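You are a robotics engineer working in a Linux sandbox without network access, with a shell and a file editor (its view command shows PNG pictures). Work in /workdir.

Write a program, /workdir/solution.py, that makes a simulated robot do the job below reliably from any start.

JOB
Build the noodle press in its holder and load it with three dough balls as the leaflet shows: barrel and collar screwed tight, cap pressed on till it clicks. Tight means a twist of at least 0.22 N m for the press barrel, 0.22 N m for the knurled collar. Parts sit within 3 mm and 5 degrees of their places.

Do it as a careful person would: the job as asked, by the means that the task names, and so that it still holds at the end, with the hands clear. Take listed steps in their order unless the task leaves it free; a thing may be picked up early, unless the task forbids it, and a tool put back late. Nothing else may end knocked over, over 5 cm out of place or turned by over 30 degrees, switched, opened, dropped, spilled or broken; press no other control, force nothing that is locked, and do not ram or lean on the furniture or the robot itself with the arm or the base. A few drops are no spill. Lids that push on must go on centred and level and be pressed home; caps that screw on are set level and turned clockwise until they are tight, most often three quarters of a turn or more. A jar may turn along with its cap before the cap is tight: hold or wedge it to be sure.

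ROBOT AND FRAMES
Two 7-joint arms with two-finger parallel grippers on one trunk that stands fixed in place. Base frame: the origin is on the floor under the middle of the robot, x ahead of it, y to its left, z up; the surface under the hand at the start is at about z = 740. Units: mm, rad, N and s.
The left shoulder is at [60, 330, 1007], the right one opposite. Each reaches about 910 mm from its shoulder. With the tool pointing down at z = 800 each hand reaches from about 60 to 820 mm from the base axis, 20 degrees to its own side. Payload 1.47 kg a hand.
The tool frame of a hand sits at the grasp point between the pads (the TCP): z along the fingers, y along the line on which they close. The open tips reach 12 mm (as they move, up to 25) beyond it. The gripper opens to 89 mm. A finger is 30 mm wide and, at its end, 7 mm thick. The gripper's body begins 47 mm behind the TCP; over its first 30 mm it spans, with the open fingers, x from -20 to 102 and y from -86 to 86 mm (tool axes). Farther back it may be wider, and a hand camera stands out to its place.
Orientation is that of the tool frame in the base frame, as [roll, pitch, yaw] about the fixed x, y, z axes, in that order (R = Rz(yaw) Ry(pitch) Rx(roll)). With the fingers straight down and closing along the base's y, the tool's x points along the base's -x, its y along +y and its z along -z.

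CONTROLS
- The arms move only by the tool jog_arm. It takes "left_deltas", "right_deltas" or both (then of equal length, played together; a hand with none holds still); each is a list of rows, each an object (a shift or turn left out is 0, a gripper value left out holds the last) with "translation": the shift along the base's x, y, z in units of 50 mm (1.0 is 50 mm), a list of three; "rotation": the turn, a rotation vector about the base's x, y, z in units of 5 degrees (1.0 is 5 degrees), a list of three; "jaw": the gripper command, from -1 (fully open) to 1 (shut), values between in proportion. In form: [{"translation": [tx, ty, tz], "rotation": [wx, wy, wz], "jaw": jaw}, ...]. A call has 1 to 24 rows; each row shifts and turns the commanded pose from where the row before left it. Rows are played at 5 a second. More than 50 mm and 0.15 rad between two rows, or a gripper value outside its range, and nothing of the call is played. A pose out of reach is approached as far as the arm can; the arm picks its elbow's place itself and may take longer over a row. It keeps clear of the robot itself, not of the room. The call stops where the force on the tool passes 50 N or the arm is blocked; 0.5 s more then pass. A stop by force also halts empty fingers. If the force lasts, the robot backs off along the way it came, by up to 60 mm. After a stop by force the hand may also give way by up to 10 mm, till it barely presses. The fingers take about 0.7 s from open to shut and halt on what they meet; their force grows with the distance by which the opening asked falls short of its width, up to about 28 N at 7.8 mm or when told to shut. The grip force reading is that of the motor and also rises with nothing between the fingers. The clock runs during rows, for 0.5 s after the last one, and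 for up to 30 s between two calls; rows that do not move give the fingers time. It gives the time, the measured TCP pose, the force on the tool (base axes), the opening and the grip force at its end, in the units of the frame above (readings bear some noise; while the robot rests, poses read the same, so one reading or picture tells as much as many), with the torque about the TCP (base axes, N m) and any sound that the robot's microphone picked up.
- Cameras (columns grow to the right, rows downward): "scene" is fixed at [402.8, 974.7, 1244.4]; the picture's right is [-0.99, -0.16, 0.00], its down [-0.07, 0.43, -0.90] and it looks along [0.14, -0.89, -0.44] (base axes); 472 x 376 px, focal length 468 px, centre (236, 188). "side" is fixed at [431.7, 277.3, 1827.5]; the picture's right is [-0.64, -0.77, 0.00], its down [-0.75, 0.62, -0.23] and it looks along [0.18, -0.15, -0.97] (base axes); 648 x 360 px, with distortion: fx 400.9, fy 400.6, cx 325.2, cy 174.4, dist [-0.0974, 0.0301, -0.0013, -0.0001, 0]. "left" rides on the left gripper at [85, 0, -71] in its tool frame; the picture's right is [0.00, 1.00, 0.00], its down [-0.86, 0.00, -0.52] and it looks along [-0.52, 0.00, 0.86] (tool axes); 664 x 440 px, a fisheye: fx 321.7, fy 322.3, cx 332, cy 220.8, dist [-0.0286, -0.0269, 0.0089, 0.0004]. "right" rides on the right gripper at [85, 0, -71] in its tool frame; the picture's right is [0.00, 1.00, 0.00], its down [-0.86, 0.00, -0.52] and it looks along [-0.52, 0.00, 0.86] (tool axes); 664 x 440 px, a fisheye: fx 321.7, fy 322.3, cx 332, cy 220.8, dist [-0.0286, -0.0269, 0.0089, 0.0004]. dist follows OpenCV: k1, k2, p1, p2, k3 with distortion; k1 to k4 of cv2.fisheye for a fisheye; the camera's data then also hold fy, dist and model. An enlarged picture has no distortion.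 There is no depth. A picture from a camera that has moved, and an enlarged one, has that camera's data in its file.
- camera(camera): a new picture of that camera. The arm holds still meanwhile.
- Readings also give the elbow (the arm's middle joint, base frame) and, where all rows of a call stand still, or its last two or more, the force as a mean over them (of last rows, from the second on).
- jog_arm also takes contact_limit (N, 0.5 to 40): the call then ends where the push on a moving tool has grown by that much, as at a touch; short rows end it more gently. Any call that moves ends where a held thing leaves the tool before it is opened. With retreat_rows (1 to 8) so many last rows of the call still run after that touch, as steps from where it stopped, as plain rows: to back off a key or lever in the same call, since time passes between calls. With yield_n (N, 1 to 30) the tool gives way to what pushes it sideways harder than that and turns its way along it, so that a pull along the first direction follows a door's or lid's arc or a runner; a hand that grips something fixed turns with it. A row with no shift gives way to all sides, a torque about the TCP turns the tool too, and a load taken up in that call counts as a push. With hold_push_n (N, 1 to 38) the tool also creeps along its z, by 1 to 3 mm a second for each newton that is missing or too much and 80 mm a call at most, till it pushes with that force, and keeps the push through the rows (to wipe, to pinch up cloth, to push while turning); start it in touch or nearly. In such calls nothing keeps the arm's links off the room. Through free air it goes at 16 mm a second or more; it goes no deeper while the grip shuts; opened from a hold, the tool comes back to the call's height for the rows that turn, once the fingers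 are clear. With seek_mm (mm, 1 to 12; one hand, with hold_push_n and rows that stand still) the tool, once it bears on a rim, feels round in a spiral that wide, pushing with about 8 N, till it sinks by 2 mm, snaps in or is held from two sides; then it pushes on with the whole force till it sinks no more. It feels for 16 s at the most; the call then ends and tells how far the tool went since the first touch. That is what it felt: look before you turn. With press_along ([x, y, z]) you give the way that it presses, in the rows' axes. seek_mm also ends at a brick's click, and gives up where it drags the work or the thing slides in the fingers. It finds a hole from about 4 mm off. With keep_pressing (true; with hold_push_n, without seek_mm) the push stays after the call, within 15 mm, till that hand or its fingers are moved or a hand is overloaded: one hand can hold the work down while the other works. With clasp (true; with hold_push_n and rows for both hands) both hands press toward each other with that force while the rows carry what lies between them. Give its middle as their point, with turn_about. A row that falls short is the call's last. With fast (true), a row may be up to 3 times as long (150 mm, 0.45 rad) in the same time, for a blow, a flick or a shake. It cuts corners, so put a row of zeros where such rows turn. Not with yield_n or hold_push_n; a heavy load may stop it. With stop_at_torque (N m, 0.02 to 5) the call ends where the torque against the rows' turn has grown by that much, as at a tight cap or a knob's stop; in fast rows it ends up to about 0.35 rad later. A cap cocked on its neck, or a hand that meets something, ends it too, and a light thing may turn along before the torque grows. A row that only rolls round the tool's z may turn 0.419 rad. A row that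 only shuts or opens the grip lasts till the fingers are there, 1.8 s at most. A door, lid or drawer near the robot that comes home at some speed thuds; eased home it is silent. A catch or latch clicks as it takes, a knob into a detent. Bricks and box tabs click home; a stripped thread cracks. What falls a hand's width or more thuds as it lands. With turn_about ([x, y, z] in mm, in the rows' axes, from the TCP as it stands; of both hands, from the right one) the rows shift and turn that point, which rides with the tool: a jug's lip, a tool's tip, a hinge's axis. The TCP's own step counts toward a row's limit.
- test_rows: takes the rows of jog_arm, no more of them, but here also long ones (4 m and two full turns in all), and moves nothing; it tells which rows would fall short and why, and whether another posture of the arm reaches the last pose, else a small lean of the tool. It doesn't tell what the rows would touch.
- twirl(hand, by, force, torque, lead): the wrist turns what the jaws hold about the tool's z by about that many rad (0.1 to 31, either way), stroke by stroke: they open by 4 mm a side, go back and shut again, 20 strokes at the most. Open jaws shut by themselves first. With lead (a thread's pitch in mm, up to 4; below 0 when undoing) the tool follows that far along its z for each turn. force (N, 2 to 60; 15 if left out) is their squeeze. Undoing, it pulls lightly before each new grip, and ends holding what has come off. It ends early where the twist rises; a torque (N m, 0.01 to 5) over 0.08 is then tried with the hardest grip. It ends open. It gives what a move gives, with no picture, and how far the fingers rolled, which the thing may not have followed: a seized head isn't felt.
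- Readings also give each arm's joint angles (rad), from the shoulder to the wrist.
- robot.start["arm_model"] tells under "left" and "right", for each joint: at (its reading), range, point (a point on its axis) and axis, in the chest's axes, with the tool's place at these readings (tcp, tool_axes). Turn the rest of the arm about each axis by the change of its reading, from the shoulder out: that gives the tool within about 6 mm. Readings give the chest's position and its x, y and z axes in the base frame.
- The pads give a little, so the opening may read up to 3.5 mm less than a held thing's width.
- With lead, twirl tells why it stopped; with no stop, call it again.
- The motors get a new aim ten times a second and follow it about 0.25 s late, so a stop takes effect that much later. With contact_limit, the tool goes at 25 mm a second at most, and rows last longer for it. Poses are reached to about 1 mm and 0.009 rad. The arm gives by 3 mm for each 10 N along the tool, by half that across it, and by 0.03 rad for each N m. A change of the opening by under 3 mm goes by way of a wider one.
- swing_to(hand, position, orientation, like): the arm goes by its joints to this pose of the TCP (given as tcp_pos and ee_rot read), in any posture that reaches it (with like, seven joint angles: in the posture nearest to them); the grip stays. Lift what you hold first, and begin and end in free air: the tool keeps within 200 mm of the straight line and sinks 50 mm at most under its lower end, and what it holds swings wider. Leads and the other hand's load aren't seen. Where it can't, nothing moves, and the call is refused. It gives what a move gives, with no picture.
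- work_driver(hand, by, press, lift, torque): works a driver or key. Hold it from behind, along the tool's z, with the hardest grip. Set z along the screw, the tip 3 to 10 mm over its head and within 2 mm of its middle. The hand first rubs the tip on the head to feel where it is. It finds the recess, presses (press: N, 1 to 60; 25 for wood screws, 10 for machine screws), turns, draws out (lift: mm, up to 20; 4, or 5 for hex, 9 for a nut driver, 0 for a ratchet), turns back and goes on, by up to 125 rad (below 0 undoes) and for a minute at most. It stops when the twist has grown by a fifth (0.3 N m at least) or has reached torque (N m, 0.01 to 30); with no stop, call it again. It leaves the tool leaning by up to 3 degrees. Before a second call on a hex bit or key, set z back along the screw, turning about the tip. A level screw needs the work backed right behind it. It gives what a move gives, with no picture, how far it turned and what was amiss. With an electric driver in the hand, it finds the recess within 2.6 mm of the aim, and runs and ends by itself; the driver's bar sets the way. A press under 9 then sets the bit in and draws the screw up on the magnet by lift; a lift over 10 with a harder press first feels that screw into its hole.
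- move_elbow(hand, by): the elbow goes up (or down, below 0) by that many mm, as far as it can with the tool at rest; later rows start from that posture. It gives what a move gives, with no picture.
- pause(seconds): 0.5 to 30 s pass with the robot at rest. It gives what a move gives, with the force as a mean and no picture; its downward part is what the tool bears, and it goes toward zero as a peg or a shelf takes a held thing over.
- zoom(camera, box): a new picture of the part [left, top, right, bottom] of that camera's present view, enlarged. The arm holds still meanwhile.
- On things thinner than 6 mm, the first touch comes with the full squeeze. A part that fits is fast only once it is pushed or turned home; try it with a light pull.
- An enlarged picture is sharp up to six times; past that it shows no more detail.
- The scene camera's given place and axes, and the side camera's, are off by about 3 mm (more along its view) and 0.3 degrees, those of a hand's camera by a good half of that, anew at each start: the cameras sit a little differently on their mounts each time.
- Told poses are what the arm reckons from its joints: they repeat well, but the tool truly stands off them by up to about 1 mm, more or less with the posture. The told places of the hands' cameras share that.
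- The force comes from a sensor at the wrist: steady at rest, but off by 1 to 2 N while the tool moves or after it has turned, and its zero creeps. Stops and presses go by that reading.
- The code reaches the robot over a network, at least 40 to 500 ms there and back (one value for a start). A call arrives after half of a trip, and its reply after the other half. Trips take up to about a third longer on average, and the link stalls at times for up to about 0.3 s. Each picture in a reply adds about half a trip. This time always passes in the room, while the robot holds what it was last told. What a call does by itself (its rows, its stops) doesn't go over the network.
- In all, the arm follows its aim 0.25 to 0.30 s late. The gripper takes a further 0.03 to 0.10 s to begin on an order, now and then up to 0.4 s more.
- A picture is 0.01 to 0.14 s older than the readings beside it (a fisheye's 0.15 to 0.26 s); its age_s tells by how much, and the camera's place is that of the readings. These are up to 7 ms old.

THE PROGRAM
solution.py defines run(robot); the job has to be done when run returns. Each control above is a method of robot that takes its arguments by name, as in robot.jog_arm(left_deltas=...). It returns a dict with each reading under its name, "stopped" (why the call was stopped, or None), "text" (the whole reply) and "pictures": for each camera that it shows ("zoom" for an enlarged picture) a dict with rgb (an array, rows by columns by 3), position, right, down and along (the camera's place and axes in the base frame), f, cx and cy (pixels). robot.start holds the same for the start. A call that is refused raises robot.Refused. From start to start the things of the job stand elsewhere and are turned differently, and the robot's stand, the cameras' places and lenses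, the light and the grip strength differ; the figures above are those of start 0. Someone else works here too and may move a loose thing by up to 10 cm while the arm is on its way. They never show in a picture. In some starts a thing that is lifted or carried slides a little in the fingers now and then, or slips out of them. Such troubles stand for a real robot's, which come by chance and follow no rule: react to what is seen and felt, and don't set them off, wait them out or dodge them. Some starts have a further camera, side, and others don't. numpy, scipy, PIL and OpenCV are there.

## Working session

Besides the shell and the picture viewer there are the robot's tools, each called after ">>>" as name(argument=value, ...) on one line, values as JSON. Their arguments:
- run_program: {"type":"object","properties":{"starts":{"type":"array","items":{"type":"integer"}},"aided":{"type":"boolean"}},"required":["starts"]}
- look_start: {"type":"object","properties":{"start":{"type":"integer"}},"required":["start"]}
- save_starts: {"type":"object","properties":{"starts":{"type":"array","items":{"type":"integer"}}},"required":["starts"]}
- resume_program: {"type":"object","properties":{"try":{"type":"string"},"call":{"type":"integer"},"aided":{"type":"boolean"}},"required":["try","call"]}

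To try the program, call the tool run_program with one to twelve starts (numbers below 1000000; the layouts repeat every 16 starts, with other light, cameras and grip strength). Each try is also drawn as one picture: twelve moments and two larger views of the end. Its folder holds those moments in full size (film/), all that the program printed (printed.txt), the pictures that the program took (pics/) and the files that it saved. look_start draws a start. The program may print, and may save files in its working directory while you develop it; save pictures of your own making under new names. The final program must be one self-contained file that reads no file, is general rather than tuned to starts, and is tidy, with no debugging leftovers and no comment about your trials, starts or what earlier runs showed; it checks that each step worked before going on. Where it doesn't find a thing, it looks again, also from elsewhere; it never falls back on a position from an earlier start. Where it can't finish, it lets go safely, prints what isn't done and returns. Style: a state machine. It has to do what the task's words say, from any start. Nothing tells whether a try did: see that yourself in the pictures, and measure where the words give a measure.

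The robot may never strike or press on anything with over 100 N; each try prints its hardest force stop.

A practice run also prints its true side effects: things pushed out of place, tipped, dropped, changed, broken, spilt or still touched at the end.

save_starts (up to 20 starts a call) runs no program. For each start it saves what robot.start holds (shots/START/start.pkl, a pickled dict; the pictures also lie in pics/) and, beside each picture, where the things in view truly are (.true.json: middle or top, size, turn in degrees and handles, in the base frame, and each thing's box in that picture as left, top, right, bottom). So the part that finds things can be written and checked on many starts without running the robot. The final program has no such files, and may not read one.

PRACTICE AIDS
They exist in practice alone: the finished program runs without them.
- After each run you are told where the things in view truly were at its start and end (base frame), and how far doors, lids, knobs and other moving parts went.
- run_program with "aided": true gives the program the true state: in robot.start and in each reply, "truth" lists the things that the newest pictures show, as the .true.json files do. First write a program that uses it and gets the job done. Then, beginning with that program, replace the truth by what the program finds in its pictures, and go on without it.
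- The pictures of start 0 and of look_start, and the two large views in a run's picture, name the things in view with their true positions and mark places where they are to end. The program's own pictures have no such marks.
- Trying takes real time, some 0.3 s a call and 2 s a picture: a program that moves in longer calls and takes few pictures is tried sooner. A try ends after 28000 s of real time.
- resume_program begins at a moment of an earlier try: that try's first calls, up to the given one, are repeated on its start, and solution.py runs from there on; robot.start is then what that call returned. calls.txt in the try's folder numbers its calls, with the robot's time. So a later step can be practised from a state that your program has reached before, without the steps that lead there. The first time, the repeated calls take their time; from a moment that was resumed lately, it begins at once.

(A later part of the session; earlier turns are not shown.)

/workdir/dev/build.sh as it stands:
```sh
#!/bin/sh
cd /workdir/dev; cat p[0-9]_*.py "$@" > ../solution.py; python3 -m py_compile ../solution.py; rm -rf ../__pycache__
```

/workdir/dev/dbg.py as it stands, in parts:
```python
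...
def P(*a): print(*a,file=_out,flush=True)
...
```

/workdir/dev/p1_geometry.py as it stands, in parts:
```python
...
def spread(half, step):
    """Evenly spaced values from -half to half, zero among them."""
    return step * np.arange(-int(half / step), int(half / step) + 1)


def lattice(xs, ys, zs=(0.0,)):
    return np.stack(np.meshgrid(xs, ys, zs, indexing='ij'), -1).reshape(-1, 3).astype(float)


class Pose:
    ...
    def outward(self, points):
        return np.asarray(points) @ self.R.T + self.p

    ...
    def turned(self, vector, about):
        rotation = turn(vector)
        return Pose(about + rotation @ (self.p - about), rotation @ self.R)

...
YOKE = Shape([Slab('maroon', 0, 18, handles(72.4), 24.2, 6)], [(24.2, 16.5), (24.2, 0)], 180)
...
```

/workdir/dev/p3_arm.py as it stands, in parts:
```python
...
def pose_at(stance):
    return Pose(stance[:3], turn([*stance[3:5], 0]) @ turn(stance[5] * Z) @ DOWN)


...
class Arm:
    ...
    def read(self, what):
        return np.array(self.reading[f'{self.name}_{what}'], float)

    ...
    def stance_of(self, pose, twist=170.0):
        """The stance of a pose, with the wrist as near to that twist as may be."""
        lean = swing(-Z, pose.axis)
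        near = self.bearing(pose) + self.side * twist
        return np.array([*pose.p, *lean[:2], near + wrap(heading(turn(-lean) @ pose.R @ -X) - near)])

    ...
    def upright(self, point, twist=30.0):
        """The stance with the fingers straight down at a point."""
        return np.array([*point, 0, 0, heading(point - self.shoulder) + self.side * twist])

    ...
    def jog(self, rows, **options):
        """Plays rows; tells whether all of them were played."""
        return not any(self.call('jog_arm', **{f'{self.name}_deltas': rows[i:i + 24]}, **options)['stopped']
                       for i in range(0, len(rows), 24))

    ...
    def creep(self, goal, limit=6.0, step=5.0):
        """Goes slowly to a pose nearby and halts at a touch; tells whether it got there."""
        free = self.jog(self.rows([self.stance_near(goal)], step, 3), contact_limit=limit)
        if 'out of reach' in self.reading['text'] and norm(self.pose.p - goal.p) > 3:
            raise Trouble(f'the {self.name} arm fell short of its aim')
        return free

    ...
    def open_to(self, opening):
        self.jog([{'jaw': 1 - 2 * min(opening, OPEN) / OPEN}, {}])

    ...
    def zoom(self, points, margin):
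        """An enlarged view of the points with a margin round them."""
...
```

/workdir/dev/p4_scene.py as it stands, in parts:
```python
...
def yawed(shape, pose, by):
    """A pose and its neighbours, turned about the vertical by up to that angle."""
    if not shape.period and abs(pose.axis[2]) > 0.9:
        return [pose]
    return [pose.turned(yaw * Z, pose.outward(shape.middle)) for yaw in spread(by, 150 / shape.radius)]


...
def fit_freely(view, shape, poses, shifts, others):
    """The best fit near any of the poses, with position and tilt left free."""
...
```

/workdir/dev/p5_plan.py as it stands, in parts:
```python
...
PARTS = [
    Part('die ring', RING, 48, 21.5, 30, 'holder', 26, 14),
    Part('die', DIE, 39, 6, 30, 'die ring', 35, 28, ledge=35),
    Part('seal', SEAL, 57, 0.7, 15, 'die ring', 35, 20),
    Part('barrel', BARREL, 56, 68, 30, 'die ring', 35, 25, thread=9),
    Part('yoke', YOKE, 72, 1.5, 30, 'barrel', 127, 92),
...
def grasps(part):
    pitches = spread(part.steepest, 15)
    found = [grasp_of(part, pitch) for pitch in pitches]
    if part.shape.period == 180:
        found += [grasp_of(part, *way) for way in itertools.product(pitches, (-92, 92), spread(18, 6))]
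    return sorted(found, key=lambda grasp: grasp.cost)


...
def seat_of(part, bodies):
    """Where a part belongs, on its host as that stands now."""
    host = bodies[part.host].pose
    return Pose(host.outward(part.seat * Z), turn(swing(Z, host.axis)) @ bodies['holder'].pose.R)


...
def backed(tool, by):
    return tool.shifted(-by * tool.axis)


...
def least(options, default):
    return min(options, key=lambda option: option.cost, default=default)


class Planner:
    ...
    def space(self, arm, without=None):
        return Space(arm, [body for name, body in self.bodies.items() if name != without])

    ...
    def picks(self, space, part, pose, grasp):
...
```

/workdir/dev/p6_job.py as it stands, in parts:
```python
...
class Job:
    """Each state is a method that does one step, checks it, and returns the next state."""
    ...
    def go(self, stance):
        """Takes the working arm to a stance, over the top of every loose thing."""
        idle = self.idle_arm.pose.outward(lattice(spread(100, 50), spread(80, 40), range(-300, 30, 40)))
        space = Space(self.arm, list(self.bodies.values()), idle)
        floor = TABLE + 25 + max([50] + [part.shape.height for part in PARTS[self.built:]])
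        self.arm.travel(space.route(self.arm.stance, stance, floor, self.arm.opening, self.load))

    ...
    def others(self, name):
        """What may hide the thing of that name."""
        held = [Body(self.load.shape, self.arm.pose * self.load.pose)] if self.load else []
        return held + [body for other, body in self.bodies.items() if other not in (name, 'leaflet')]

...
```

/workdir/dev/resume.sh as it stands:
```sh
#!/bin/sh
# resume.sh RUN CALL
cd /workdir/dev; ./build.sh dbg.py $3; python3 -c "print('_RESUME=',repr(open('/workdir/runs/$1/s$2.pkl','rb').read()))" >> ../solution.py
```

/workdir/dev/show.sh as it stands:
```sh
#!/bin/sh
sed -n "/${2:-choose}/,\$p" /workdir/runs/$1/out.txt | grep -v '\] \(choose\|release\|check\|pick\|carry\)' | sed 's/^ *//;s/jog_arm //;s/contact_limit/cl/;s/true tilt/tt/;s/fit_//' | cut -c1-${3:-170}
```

```bash
cd /workdir/dev && ./show.sh 019_start9 "approach yoke" 220 | head -30; echo ...; ./show.sh 019_start9 "approach peg" 260 | head -22; echo; ./show.sh 019_start2 "approach peg" 220
```

```text
[178 t=416 cpu=52] approach yoke
#53 loose YOKE [837.5 358.0 749.0] tilt 0.0 yaw 94.8 e 0.63 c 0.88 err [0.5 0.0 0.0] tt 0 yaw -85.0
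plan left cost 13.5 grasp 6.0 lean 18 twist 265 open 47 [537.8 348.0 771.5]
TROUBLE it is not properly between the fingers, which are 35 mm apart
[191 t=450 cpu=53] recover yoke
[193 t=454 cpu=53] search yoke
#54 loose YOKE [830.8 363.3 749.0] tilt 0.0 yaw 101.7 e 0.62 c 0.87 err [ 0.8 -1.7  0.0] tt 0 yaw -78.0
[195 t=454 cpu=60] approach yoke
#55 loose YOKE [831.5 363.2 749.0] tilt 0.0 yaw 101.7 e 0.56 c 0.90 err [ 1.5 -1.8  0.0] tt 0 yaw -78.0
plan left cost 9.8 grasp 4.5 lean 12 twist 273 open 47 [535.3 348.0 770.0]
[202 t=473 cpu=60] set_aside yoke
205 {'cl': 4} [535.2, 347.6, 776.1] F [-0.1, -0.1, 0.2] w 32.4 touch
#56 loose YOKE [529.0 439.6 749.0] tilt 0.0 yaw -88.5 e 0.63 c 0.68 err [-0.0  2.6  0.0] tt 0 yaw 91.0
[209 t=488 cpu=65] approach yoke
#57 loose YOKE [529.0 438.3 749.0] tilt 0.0 yaw -88.5 e 0.68 c 0.85 err [-0.0  1.3  0.0] tt 0 yaw 91.0
plan left cost 0.3 grasp 0.0 lean 0 twist 79 open 88 
#58 refine YOKE [625.5 119.2 937.9] tilt 0.6 yaw -90.5 e 0.70 c 0.78 err [0.5 0.2 1.9] tt 1 yaw 89.0
#59 freely YOKE [625.5 119.2 938.0] tilt 0.7 yaw -90.5 e 0.71 c 0.77 err [0.5 0.2 2.0] tt 1 yaw 89.0
#60 level BARREL [697.0 120.7 842.5] tilt 0.0 yaw 90.1 e 0.77 c 0.93 err [2.0 0.7 0.5] tt 0 yaw 23.0
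load [ 1.6  0.1 19.4] w 72.0 twist 110
[223 t=515 cpu=67] insert yoke
228 {'cl': 4} [696.7, 121.7, 924.3] F [-1.0, -0.1, -0.2] w 72.0 touch
229 {'hold_push_n': 6, 'seek_mm': 3} [696.1, 121.8, 890.0] F [0.4, -0.9, 0.5] w 72.0 the left tool went since the first touch: [-0.5, 0.1, -34.4] stopped in row 3 (left hand): it sank and bears again, or is held from two
230 {'cl': 4} [696.3, 121.8, 889.8] F [-0.1, 0.1, 0.6] w 72.0 touch
#61 freely YOKE [696.6 120.0 881.2] tilt 0.2 yaw 90.0 e 0.81 c 0.86 err [ 0.6 -0.0  1.2] tt 0 yaw 90.0
[234 t=536 cpu=68] approach collar
#62 loose COLLAR [489.7  36.2 747.0] tilt 0.0 yaw 0.0 e 0.86 c 1.00 err [ 0.7  1.2 -0.0] tt 0 yaw -162.0
plan left cost 1.3 grasp 0.0 lean 0 twist 184 open 74 
#63 refine COLLAR [658.9 159.4 933.3] tilt 0.3 yaw -14.9 e 0.93 c 0.99 err [0.9 0.4 0.3] tt 0 yaw -177.0
#64 freely COLLAR [658.9 159.5 933.3] tilt 0.3 yaw -14.9 e 0.93 c 0.99 err [0.9 0.5 0.3] tt 0 yaw -177.0
...
[334 t=793 cpu=78] approach peg
#82 loose PEG [562.8 -57.6 792.5] tilt 0.0 yaw -0.0 e 0.76 c 0.44 err [-0.2 -0.6  0.5] tt 0 yaw -132.0
plan left cost 0.8 grasp 0.0 lean 0 twist 203 open 52 
#83 refine PEG [657.2 159.6 977.9] tilt 0.1 yaw -29.7 e 0.84 c 0.49 err [ 0.2  1.6 -0.1] tt 0 yaw -161.0
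#84 freely PEG [657.1 159.7 977.8] tilt 0.1 yaw -29.7 e 0.84 c 0.49 err [ 0.1  1.7 -0.2] tt 0 yaw -161.0
#85 level BARREL [695.5 120.2 842.5] tilt 0.0 yaw 90.1 e 0.80 c 0.88 err [0.5 0.2 0.5] tt 0 yaw 20.0
load [-1.7 -1.3 68.2] w 35.3 twist 151
[344 t=811 cpu=80] insert peg
350 {'cl': 4} [695.9, 118.8, 972.6] F [0.0, 0.5, -0.2] w 35.3 touch
351 {'hold_push_n': 6, 'seek_mm': 3} [694.4, 120.3, 945.2] F [0.0, 0.4, 1.5] w 35.3 the left tool went since the first touch: [-1.2, 1.4, -27.4] stopped in row 3 (left hand): it sank and bears again, or is held from two sides; the commanded pose is now the mea
352 {'cl': 4} [694.9, 120.1, 945.2] F [-0.1, 0.1, 1.5] w 35.3 touch
355 {} [693.4, 121.6, 1032.2] F [-0.2, 0.2, 0.5] w 50.0 left hand out of reach, approached as far as the arm can: row 3 (row 3: the arm is stretched; short by 20.0 mm and 0.0 rad)
TROUBLE the left arm fell short of its aim
[355 t=834 cpu=80] recover peg
356 {'cl': 6.0} [691.6, 122.1, 1035.4] F [-0.1, -0.1, 0.1] w 50.0 left hand out of reach, approached as far as the arm can: row 2 (row 2: the arm is stretched; short by 6.0 mm and 0.0 rad)
TROUBLE the left arm fell short of its aim
[356 t=835 cpu=80] recover peg
357 {'cl': 6.0} [689.4, 123.4, 1040.0] F [0.0, 0.0, 0.1] w 50.0 left hand out of reach, approached as far as the arm can: row 2 (row 2: the arm is stretched; short by 6.0 mm and 0.0 rad)
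TROUBLE the left arm fell short of its aim
[357 t=836 cpu=80] recover peg
358 {'cl': 6.0} [688.3, 123.9, 1044.5] F [0.1, -0.3, 0.1] w 50.0 left hand out of reach, approached as far as the arm can: row 2 (row 2: the arm is stretched; short by 5.0 mm and 0.0 rad)
TROUBLE the left arm fell short of its aim

[284 t=712 cpu=60] approach peg
#77 loose PEG [535.0  50.3 792.5] tilt 0.0 yaw -0.0 e 0.76 c 0.79 err [1.0 1.3 0.5] tt 0 yaw -24.0
plan left cost 0.2 grasp 0.0 lean 0 twist 91 open 52 
#78 refine PEG [606.7 159.7 978.3] tilt 0.5 yaw 74.7 e 0.86 c 0.38 err [-0.3  1.7  0.3] tt 0 yaw 51.0
#79 freely PEG [606.7 159.8 978.2] tilt 0.5 yaw 74.7 e 0.86 c 0.38 err [-0.3  1.8  0.2] tt 0 yaw 51.0
#80 level BARREL [645.3 120.2 842.5] tilt 0.0 yaw 90.0 e 0.81 c 0.92 err [0.3 0.2 0.5] tt 0 yaw 168.0
load [-1.1 -0.1 68.2] w 35.2 twist 152
[298 t=735 cpu=62] insert peg
304 {'cl': 4} [645.4, 119.5, 971.0] F [-0.6, 1.1, -0.1] w 35.2 touch
305 {'hold_push_n': 6, 'seek_mm': 3} [645.1, 119.7, 944.8] F [-0.4, 0.2, 1.7] w 35.2 the left tool went since the first touch: [-0.4, 0.0, -26.3] stopped in row 3 (left hand): it sank and bears again, or is held from two
306 {'cl': 4} [645.0, 119.7, 944.6] F [0.0, 0.5, 1.4] w 35.2 touch
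#81 freely PEG [646.2 121.9 927.7] tilt 2.8 yaw 90.0 e 0.81 c 0.78 err [-0.8  0.9 -1.3] tt 3 yaw 51.0
[310 t=756 cpu=62] approach bar
#82 loose BAR [766.2 -64.9 748.0] tilt 0.0 yaw 82.5 e 0.56 c 0.85 err [0.2 0.1 0.0] tt 0 yaw -98.0
plan right cost 2.7 grasp 1.6 lean 30 twist 109 open 68 
#83 refine BAR [ 584.2  119.7 1010.5] tilt 0.4 yaw 90.0 e 0.87 c 0.81 err [ 0.2 -1.3  2.5] tt 0 yaw -90.0
#84 freely BAR [ 584.2  119.7 1010.5] tilt 0.5 yaw 90.0 e 0.87 c 0.81 err [ 0.2 -1.3  2.5] tt 0 yaw -90.0
#85 freely PEG [646.8 119.6 929.1] tilt 2.9 yaw -0.0 e 0.77 c 0.85 err [-0.2 -1.4  0.1] tt 3 yaw 51.0
load [-11.8   0.1  25.9] w 52.0 twist 121
[326 t=791 cpu=65] insert bar
#86 freely BAR [649.0 118.5 962.2] tilt 1.9 yaw 89.7 e 0.87 c 0.89 err [ 1.0 -3.5  3.2] tt 3 yaw -90.0
[337 t=812 cpu=66] approach cap
#87 loose CAP [393.6 -58.5 750.5] tilt 0.0 yaw 0.0 e 0.92 c 0.96 err [0.6 0.5 0.5] tt 0 yaw -34.0
plan left cost 0.4 grasp 0.0 lean 0 twist 154 open 42 
#88 refine CAP [ 611.7  160.7 1013.5] tilt 2.7 yaw 30.0 e 0.94 c 0.79 err [ 0.7 -0.3  0.5] tt 3 yaw -4.0
#89 freely CAP [ 611.9  160.7 1013.7] tilt 4.8 yaw 29.8 e 0.98 c 0.75 err [ 0.9 -0.3  0.7] tt 3 yaw -4.0
#90 freely PEG [645.7 122.4 929.0] tilt 4.5 yaw -0.2 e 0.75 c 1.00 err [-1.3  1.4  1.0] tt 3 yaw 51.0
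load [ 1.1 -0.3 27.8] w 25.9 twist 151
[352 t=842 cpu=69] insert cap
358 {'cl': 4} [650.1, 124.8, 996.4] F [-0.2, 0.0, 1.5] w 25.9 touch
[358 t=855 cpu=69] press cap
359 {'hold_push_n': 12} [650.4, 124.1, 994.2] F [-0.7, -0.5, 11.6] w 25.9 heard: snap
#91 freely CAP [649.7 123.2 977.5] tilt 3.9 yaw 90.2 e 0.97 c 0.91 err [-0.3  0.2  0.5] tt 4 yaw -4.0
[363 t=861 cpu=69] finish cap
```

```bash
cd /workdir/runs && grep -h -A7 'screw' 019_start[239]/out.txt | grep -v '^\[\|^--' | cut -c1-250 | sed 's/^ *//' | sed "s/{'by.*3}//"; grep -h -A1 '\] check' 019_start*/out.txt | grep '#' | awk '{$1="";$2="";print}' | sed 's/\[[^]]*\] tilt/tilt/' | sort
```

```text
141 jog_arm {'hold_push_n': 8} [645.4, 120.4, 877.6] F [-2.4, 2.7, 5.9] w 56.0
142 twirl  [645.7, 119.8, 875.2] F [0.3, 0.2, -0.2] w 70.4 fingers rolled: 6.301 strokes: 4
143 twirl  [645.2, 120.3, 872.7] F [-0.1, 0.1, -0.1] w 70.4 fingers rolled: 6.301 strokes: 4
144 twirl  [644.7, 120.3, 870.1] F [-0.2, 0.1, 0.3] w 70.4 fingers rolled: 6.301 strokes: 4
145 twirl  [644.9, 120.9, 870.1] F [-0.2, 0.2, 0.3] w 70.7 fingers rolled: 0.122 strokes: 2 stopped: the twist at the wrist rose to the torque asked for
192 jog_arm {'hold_push_n': 8} [644.8, 120.4, 921.2] F [-3.2, 1.4, 6.4] w 57.9
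193 twirl  [646.3, 120.2, 918.6] F [-0.1, 0.2, 0.5] w 72.3 fingers rolled: 6.301 strokes: 4
194 twirl  [645.4, 120.5, 916.4] F [-0.4, 0.1, -0.5] w 72.3 fingers rolled: 6.301 strokes: 4
195 twirl  [645.7, 120.1, 913.5] F [-0.1, 0.4, -0.1] w 72.3 fingers rolled: 6.301 strokes: 4
196 twirl  [646.0, 120.2, 913.8] F [-0.1, 0.4, 0.3] w 72.8 fingers rolled: 0.175 strokes: 2 stopped: the twist at the wrist rose to the torque asked for
174 jog_arm {'hold_push_n': 8} [596.3, -129.9, 878.7] F [-3.1, -1.0, 5.5] w 56.2
175 twirl  [595.3, -129.9, 875.8] F [-1.8, -0.9, 1.4] w 70.6 fingers rolled: 6.301 strokes: 3
176 twirl  [595.5, -129.8, 873.2] F [-1.7, -0.8, 1.4] w 70.6 fingers rolled: 6.301 strokes: 3
177 twirl  [594.9, -130.3, 870.5] F [-1.7, -1.1, 1.3] w 70.6 fingers rolled: 6.301 strokes: 3
178 twirl  [593.9, -130.6, 870.3] F [0.3, 0.0, -0.3] w 70.6 fingers rolled: 0.192 strokes: 2 stopped: the twist at the wrist rose to the torque asked for
246 jog_arm {'hold_push_n': 8} [595.7, -129.2, 920.9] F [-2.8, -2.7, 8.0] w 58.0
247 twirl  [595.1, -129.5, 917.3] F [-0.1, 0.4, -0.2] w 72.4 fingers rolled: 6.301 strokes: 4
248 twirl  [593.8, -129.7, 914.4] F [-2.0, -0.4, 1.3] w 72.4 fingers rolled: 6.283 strokes: 3
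249 twirl  [595.0, -130.8, 912.0] F [-2.0, -0.5, 1.3] w 72.4 fingers rolled: 6.283 strokes: 3
250 twirl  [595.0, -130.2, 912.6] F [0.0, 0.3, -0.4] w 72.4 fingers rolled: 0.279 strokes: 2 stopped: the twist at the wrist rose to the torque asked for
153 jog_arm {'hold_push_n': 8} [695.7, 120.4, 877.3] F [-4.1, 1.3, 5.8] w 55.1
154 twirl  [695.3, 120.5, 874.2] F [0.0, 0.0, 0.3] w 69.5 fingers rolled: 6.301 strokes: 4
155 twirl  [695.2, 120.2, 872.4] F [-0.5, -0.5, 0.2] w 69.5 fingers rolled: 6.301 strokes: 4
156 twirl  [695.7, 119.7, 870.5] F [-0.4, -0.1, -0.2] w 69.5 fingers rolled: 6.301 strokes: 4
157 twirl  [695.9, 119.4, 870.3] F [-0.3, -0.2, 0.0] w 69.1 fingers rolled: 0.017 strokes: 2 stopped: the twist at the wrist rose to the torque asked for
255 jog_arm {'hold_push_n': 8} [696.4, 120.1, 921.6] F [-3.4, 1.3, 7.1] w 58.0
256 twirl  [695.3, 121.3, 919.0] F [0.0, 0.0, 0.0] w 72.0 fingers rolled: 6.301 strokes: 4
257 twirl  [695.1, 120.2, 916.3] F [0.2, -0.2, -0.1] w 72.0 fingers rolled: 6.301 strokes: 4
258 twirl  [695.6, 119.7, 913.8] F [0.1, -0.1, 0.2] w 72.0 fingers rolled: 6.301 strokes: 4
259 twirl  [695.6, 118.9, 913.8] F [-0.1, -0.1, -0.3] w 72.4 fingers rolled: 0.175 strokes: 2 stopped: the twist at the wrist rose to the torque asked for
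  BALL tilt 0.0 yaw 89.8 e 0.00 c 0.00 err [ 4.2 2.1 -0.1] true tilt 93 yaw 110.0
  BALL tilt 0.0 yaw 89.8 e 0.00 c 0.00 err [-1.2 -0.4 -0.1] true tilt 5 yaw -174.0
  BALL tilt 0.0 yaw 89.8 e 0.80 c 0.75 err [ 0.3 -0.4 1.2] true tilt 120 yaw -38.0
  BALL tilt 0.0 yaw 90.0 e 0.00 c 0.00 err [ 0.5 3.9 -0.1] true tilt 7 yaw -90.0
  BALL tilt 0.0 yaw 90.0 e 0.74 c 0.37 err [-0.1 1.9 -1.7] true tilt 111 yaw 120.0
  BALL tilt 0.0 yaw 90.0 e 0.77 c 0.56 err [-0.1 0.7 -0.1] true tilt 123 yaw -18.0
  BALL tilt 0.0 yaw 90.1 e 0.00 c 0.00 err [-0.3 1.3 -0.1] true tilt 7 yaw -166.0
  BALL tilt 0.0 yaw 90.1 e 0.43 c 0.78 err [-0.3 7.7 7.4] true tilt 152 yaw -8.0
  BALL tilt 0.0 yaw 90.1 e 0.77 c 0.17 err [1.2 0.2 1.6] true tilt 77 yaw -140.0
  BAR tilt 1.6 yaw 89.6 e 0.79 c 0.73 err [-0.8 0.1 3.3] true tilt 4 yaw -90.0
  BAR tilt 1.9 yaw 89.7 e 0.87 c 0.89 err [ 1.0 -3.5 3.2] true tilt 3 yaw -90.0
  BARREL tilt 0.0 yaw 90.0 e 0.91 c 0.82 err [0.5 0.6 2.1] true tilt 0 yaw 168.0
  BARREL tilt 0.1 yaw 89.8 e 0.90 c 0.65 err [-0.2 -0.5 1.8] true tilt 0 yaw -98.0
  BARREL tilt 0.1 yaw 90.1 e 0.89 c 0.81 err [0.8 0.2 0.7] true tilt 0 yaw 23.0
  CAP tilt 3.9 yaw 90.2 e 0.97 c 0.91 err [-0.3 0.2 0.5] true tilt 4 yaw -4.0
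  CAP tilt 4.7 yaw 89.8 e 0.95 c 0.95 err [0.7 0.6 0.7] true tilt 4 yaw 23.0
  COLLAR tilt 0.2 yaw 89.8 e 0.86 c 0.93 err [-0.5 -0.3 0.9] true tilt 0 yaw -149.0
  COLLAR tilt 0.3 yaw 90.0 e 0.84 c 0.82 err [0.1 0.6 0.6] true tilt 0 yaw 14.0
  COLLAR tilt 0.3 yaw 90.1 e 0.76 c 0.82 err [0.7 0.3 1.5] true tilt 0 yaw 169.0
  DIE tilt 0.1 yaw 90.1 e 0.90 c 0.82 err [ 1.4 -0.6 1.6] true tilt 0 yaw -163.0
  DIE tilt 0.2 yaw 90.0 e 0.92 c 0.80 err [ 0.6 -0.2 1.3] true tilt 0 yaw -107.0
  DIE tilt 0.3 yaw 89.8 e 0.96 c 0.79 err [-0.6 -0.4 1.1] true tilt 0 yaw 109.0
  DIE tilt 0.3 yaw 90.1 e 0.93 c 0.80 err [ 0.2 -0.4 1.5] true tilt 0 yaw 37.0
  PEG tilt 2.8 yaw 90.0 e 0.81 c 0.78 err [-0.8 0.9 -1.3] true tilt 3 yaw 51.0
  PEG tilt 4.1 yaw 89.8 e 0.82 c 0.81 err [-0.7 -0.3 0.2] true tilt 4 yaw 102.0
  RING tilt 0.2 yaw 90.3 e 0.88 c 0.82 err [ 0.7 -0.3 1.9] true tilt 0 yaw 90.0
  RING tilt 0.3 yaw 89.8 e 0.84 c 0.87 err [ 0.1 -0.3 2.0] true tilt 0 yaw -30.0
  RING tilt 0.3 yaw 91.8 e 0.89 c 0.76 err [0.4 0.3 1.8] true tilt 0 yaw -148.0
  RING tilt 0.5 yaw 91.3 e 0.84 c 0.77 err [1.9 0.6 2.4] true tilt 0 yaw -149.0
  SEAL tilt 0.4 yaw 90.0 e 0.85 c 0.91 err [0.3 0.6 2.2] true tilt 0 yaw 96.0
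  SEAL tilt 1.0 yaw 89.8 e 0.85 c 0.91 err [0.5 0.4 2.3] true tilt 0 yaw 119.0
  SEAL tilt 1.3 yaw 90.1 e 0.82 c 0.88 err [ 1.1 -0.3 2.8] true tilt 0 yaw 75.0
  YOKE tilt 0.1 yaw 89.7 e 0.82 c 0.82 err [0.1 0.7 0.8] true tilt 0 yaw 90.0
  YOKE tilt 0.2 yaw 90.0 e 0.81 c 0.86 err [ 0.6 -0.0 1.2] true tilt 0 yaw 90.0
  YOKE tilt 1.1 yaw 88.6 e 0.85 c 0.85 err [ 0.0 -0.7 2.4] true tilt 0 yaw -92.0
```

```bash
cd /workdir/dev && grep -n 'choose collar\|choose dough\|approach dough' ../runs/019_start3/out.txt; cat > x1.py <<'E'

def _exp(self):
    arm=self.arm; part=self.part=PARTS[4]; seat=seat_of(part,self.bodies)
    def look():
        fit_freely(arm.zoom(seat.outward(YOKE.hull),10),YOKE,yawed(YOKE,seat,10),lattice(spread(3,1),spread(3,1)),self.others('yoke'))
    look()
    seat2=seat.turned(-4*Z,seat.p)
    pl=self.planner
    pick=least(pl.picks(pl.space(arm,'yoke'),part,seat2,grasps(part)[0]),None)
    arm.open_to(88); self.go(arm.stance_of(backed(pick.tool,60)))
    arm.creep(pick.tool); arm.open_to(0)
    P('m',arm.read('moment')*100)
    for i in range(4):
        arm.jog([{'rotation':[0,0,.1]}]*2,stop_at_torque=0.2); P('m',arm.read('moment')*100,arm.opening)
    arm.open_to(88); arm.creep(backed(arm.pose,60)); look()
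    b=self.bodies['barrel'].pose
    st=arm.upright(b.outward(265*Z),170); st[:3]-=pose_at(st).R@arm.lens.p
    self.go(st); v=arm.zoom(b.outward([127*Z]),24); cv2.imwrite('bore.png',v.rgb[...,::-1])
Job.choose=_exp
E
grep -c . ../runs/019_start3/calls.txt; sed -n '254,258p' ../runs/019_start3/calls.txt | cut -c1-100
```

```text
110:[182 t=411 cpu=43] approach dough ball 1
117:[200 t=445 cpu=45] choose dough ball 1
155:[254 t=659 cpu=56] choose collar
156:[254 t=659 cpu=57] approach dough ball 1
170:[278 t=694 cpu=58] choose dough ball 1
171:[278 t=694 cpu=59] approach dough ball 2
184:[300 t=739 cpu=65] choose dough ball 2
185:[300 t=739 cpu=65] approach dough ball 3
198:[325 t=784 cpu=67] choose dough ball 3
402
254 659.0 s zoom
255 661.3 s jog_arm
256 664.2 s jog_arm
257 664.4 s zoom
258 668.1 s jog_arm
```

```bash
cd /workdir/dev && ./resume.sh 019_start3 254 x1.py
```

```text
(no output)
```

>>> resume_program(try="019_start3", call=254, aided=true)

```text
start 3: the program ran to its end; ended at 680 s after 15 calls; force stops 0; side effects: none; picture: runs/020_start3/film.png
truly, at the start (base frame, mm): six-sided die ring middle [453.0, 12.0, 757.0], turned 1.0 degrees; seven-hole die middle [551.0, 85.0, 747.0], turned -159.0 degrees; rubber seal middle [625.0, 135.0, 752.0], turned 90.0 degrees; dark handle yoke middle [722.0, 86.0, 749.0], turned -96.0 degrees; stiff dough ball middle [635.0, -482.0, 754.0], turned 174.0 degrees; stiff dough ball middle [636.0, -236.0, 754.0], turned 51.0 degrees; stiff dough ball middle [522.0, -201.0, 754.0], turned 50.0 degrees; plunger peg middle [345.0, -316.0, 792.0], turned 71.0 degrees; pale plunger bar middle [718.0, -272.0, 748.0], turned -85.0 degrees; press barrel middle [528.0, 217.0, 803.0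], turned -44.0 degrees; knurled collar middle [427.0, -188.0, 747.0], turned -32.0 degrees; plunger cap middle [640.0, -334.0, 750.0], turned -97.0 degrees
truly, at the end (base frame, mm): six-sided die ring middle [595.0, -130.0, 771.0], turned -28.0 degrees; seven-hole die middle [595.0, -130.0, 789.0], turned 116.0 degrees; rubber seal middle [595.0, -130.0, 776.0], turned 122.0 degrees; dark handle yoke middle [596.0, -130.0, 880.0], turned -91.0 degrees; stiff dough ball middle [635.0, -482.0, 754.0], turned 174.0 degrees; stiff dough ball middle [450.0, -280.0, 754.0], turned 171.0 degrees; stiff dough ball middle [522.0, -201.0, 754.0], turned 50.0 degrees; plunger peg middle [345.0, -316.0, 792.0], turned 71.0 degrees; pale plunger bar middle [718.0, -272.0, 748.0], turned -85.0 degrees; press barrel middle [595.0, -130.0, 842.0], turned -96.0 degrees; knurled collar middle [595.0, -130.0, 896.0], turned -145.0 degrees; plunger cap middle [640.0, -334.0, 750.0], turned -97.0 degrees; press leaflet middle [900.0, -86.0, 873.0], turned -92.0 degrees
Traceback (most recent call last):
  File "solution.py", line 1557, in run
    try: j.run()
         ~~~~~^^
  File "solution.py", line 1138, in run
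    state = state()
  File "solution.py", line 1575, in _exp
    st=arm.upright(b.outward(265*Z),170); st[:3]-=pose_at(st).R@arm.lens.p
                                                                ^^^^^^^^^^
AttributeError: 'View' object has no attribute 'p'
```

```bash
cd /workdir/runs && cat 020_start3/out.txt | cut -c1-200
```

```text
     #0 fit_freely YOKE [ 595.4 -130.3  881.8] tilt 3.0 yaw 85.1 e 0.73 c 0.84 err [ 0.4 -0.3  1.8] true tilt 0 yaw -95.0
m [ 3.0 21.0  0.0]
     8 jog_arm {'stop_at_torque': 0.2} [595.3, -130.1, 890.7] F [1.4, 0.6, 0.2] w 72.0
m [ 2.0 10.0 -3.0] 72.0
     9 jog_arm {'stop_at_torque': 0.2} [595.2, -129.8, 890.7] F [0.5, 0.4, 0.1] w 72.0
m [-2.0  4.0 -5.0] 72.0
     10 jog_arm {'stop_at_torque': 0.2} [595.4, -129.9, 890.7] F [0.9, -0.2, 0.1] w 72.0
m [ 0.0  5.0 -9.0] 72.0
     11 jog_arm {'stop_at_torque': 0.2} [595.3, -130.0, 890.7] F [0.6, -0.1, 0.4] w 72.0
m [  2.0  19.0 -17.0] 72.0
     #1 fit_freely YOKE [ 595.2 -130.6  881.6] tilt 0.2 yaw 88.9 e 0.84 c 0.78 err [-0.8 -0.6  1.6] true tilt 0 yaw -91.0
Traceback (most recent call last):
  File "solution.py", line 1557, in run
    try: j.run()
         ~~~~~^^
  File "solution.py", line 1138, in run
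    state = state()
  File "solution.py", line 1575, in _exp
    st=arm.upright(b.outward(265*Z),170); st[:3]-=pose_at(st).R@arm.lens.p
                                                                ^^^^^^^^^^
AttributeError: 'View' object has no attribute 'p'
```

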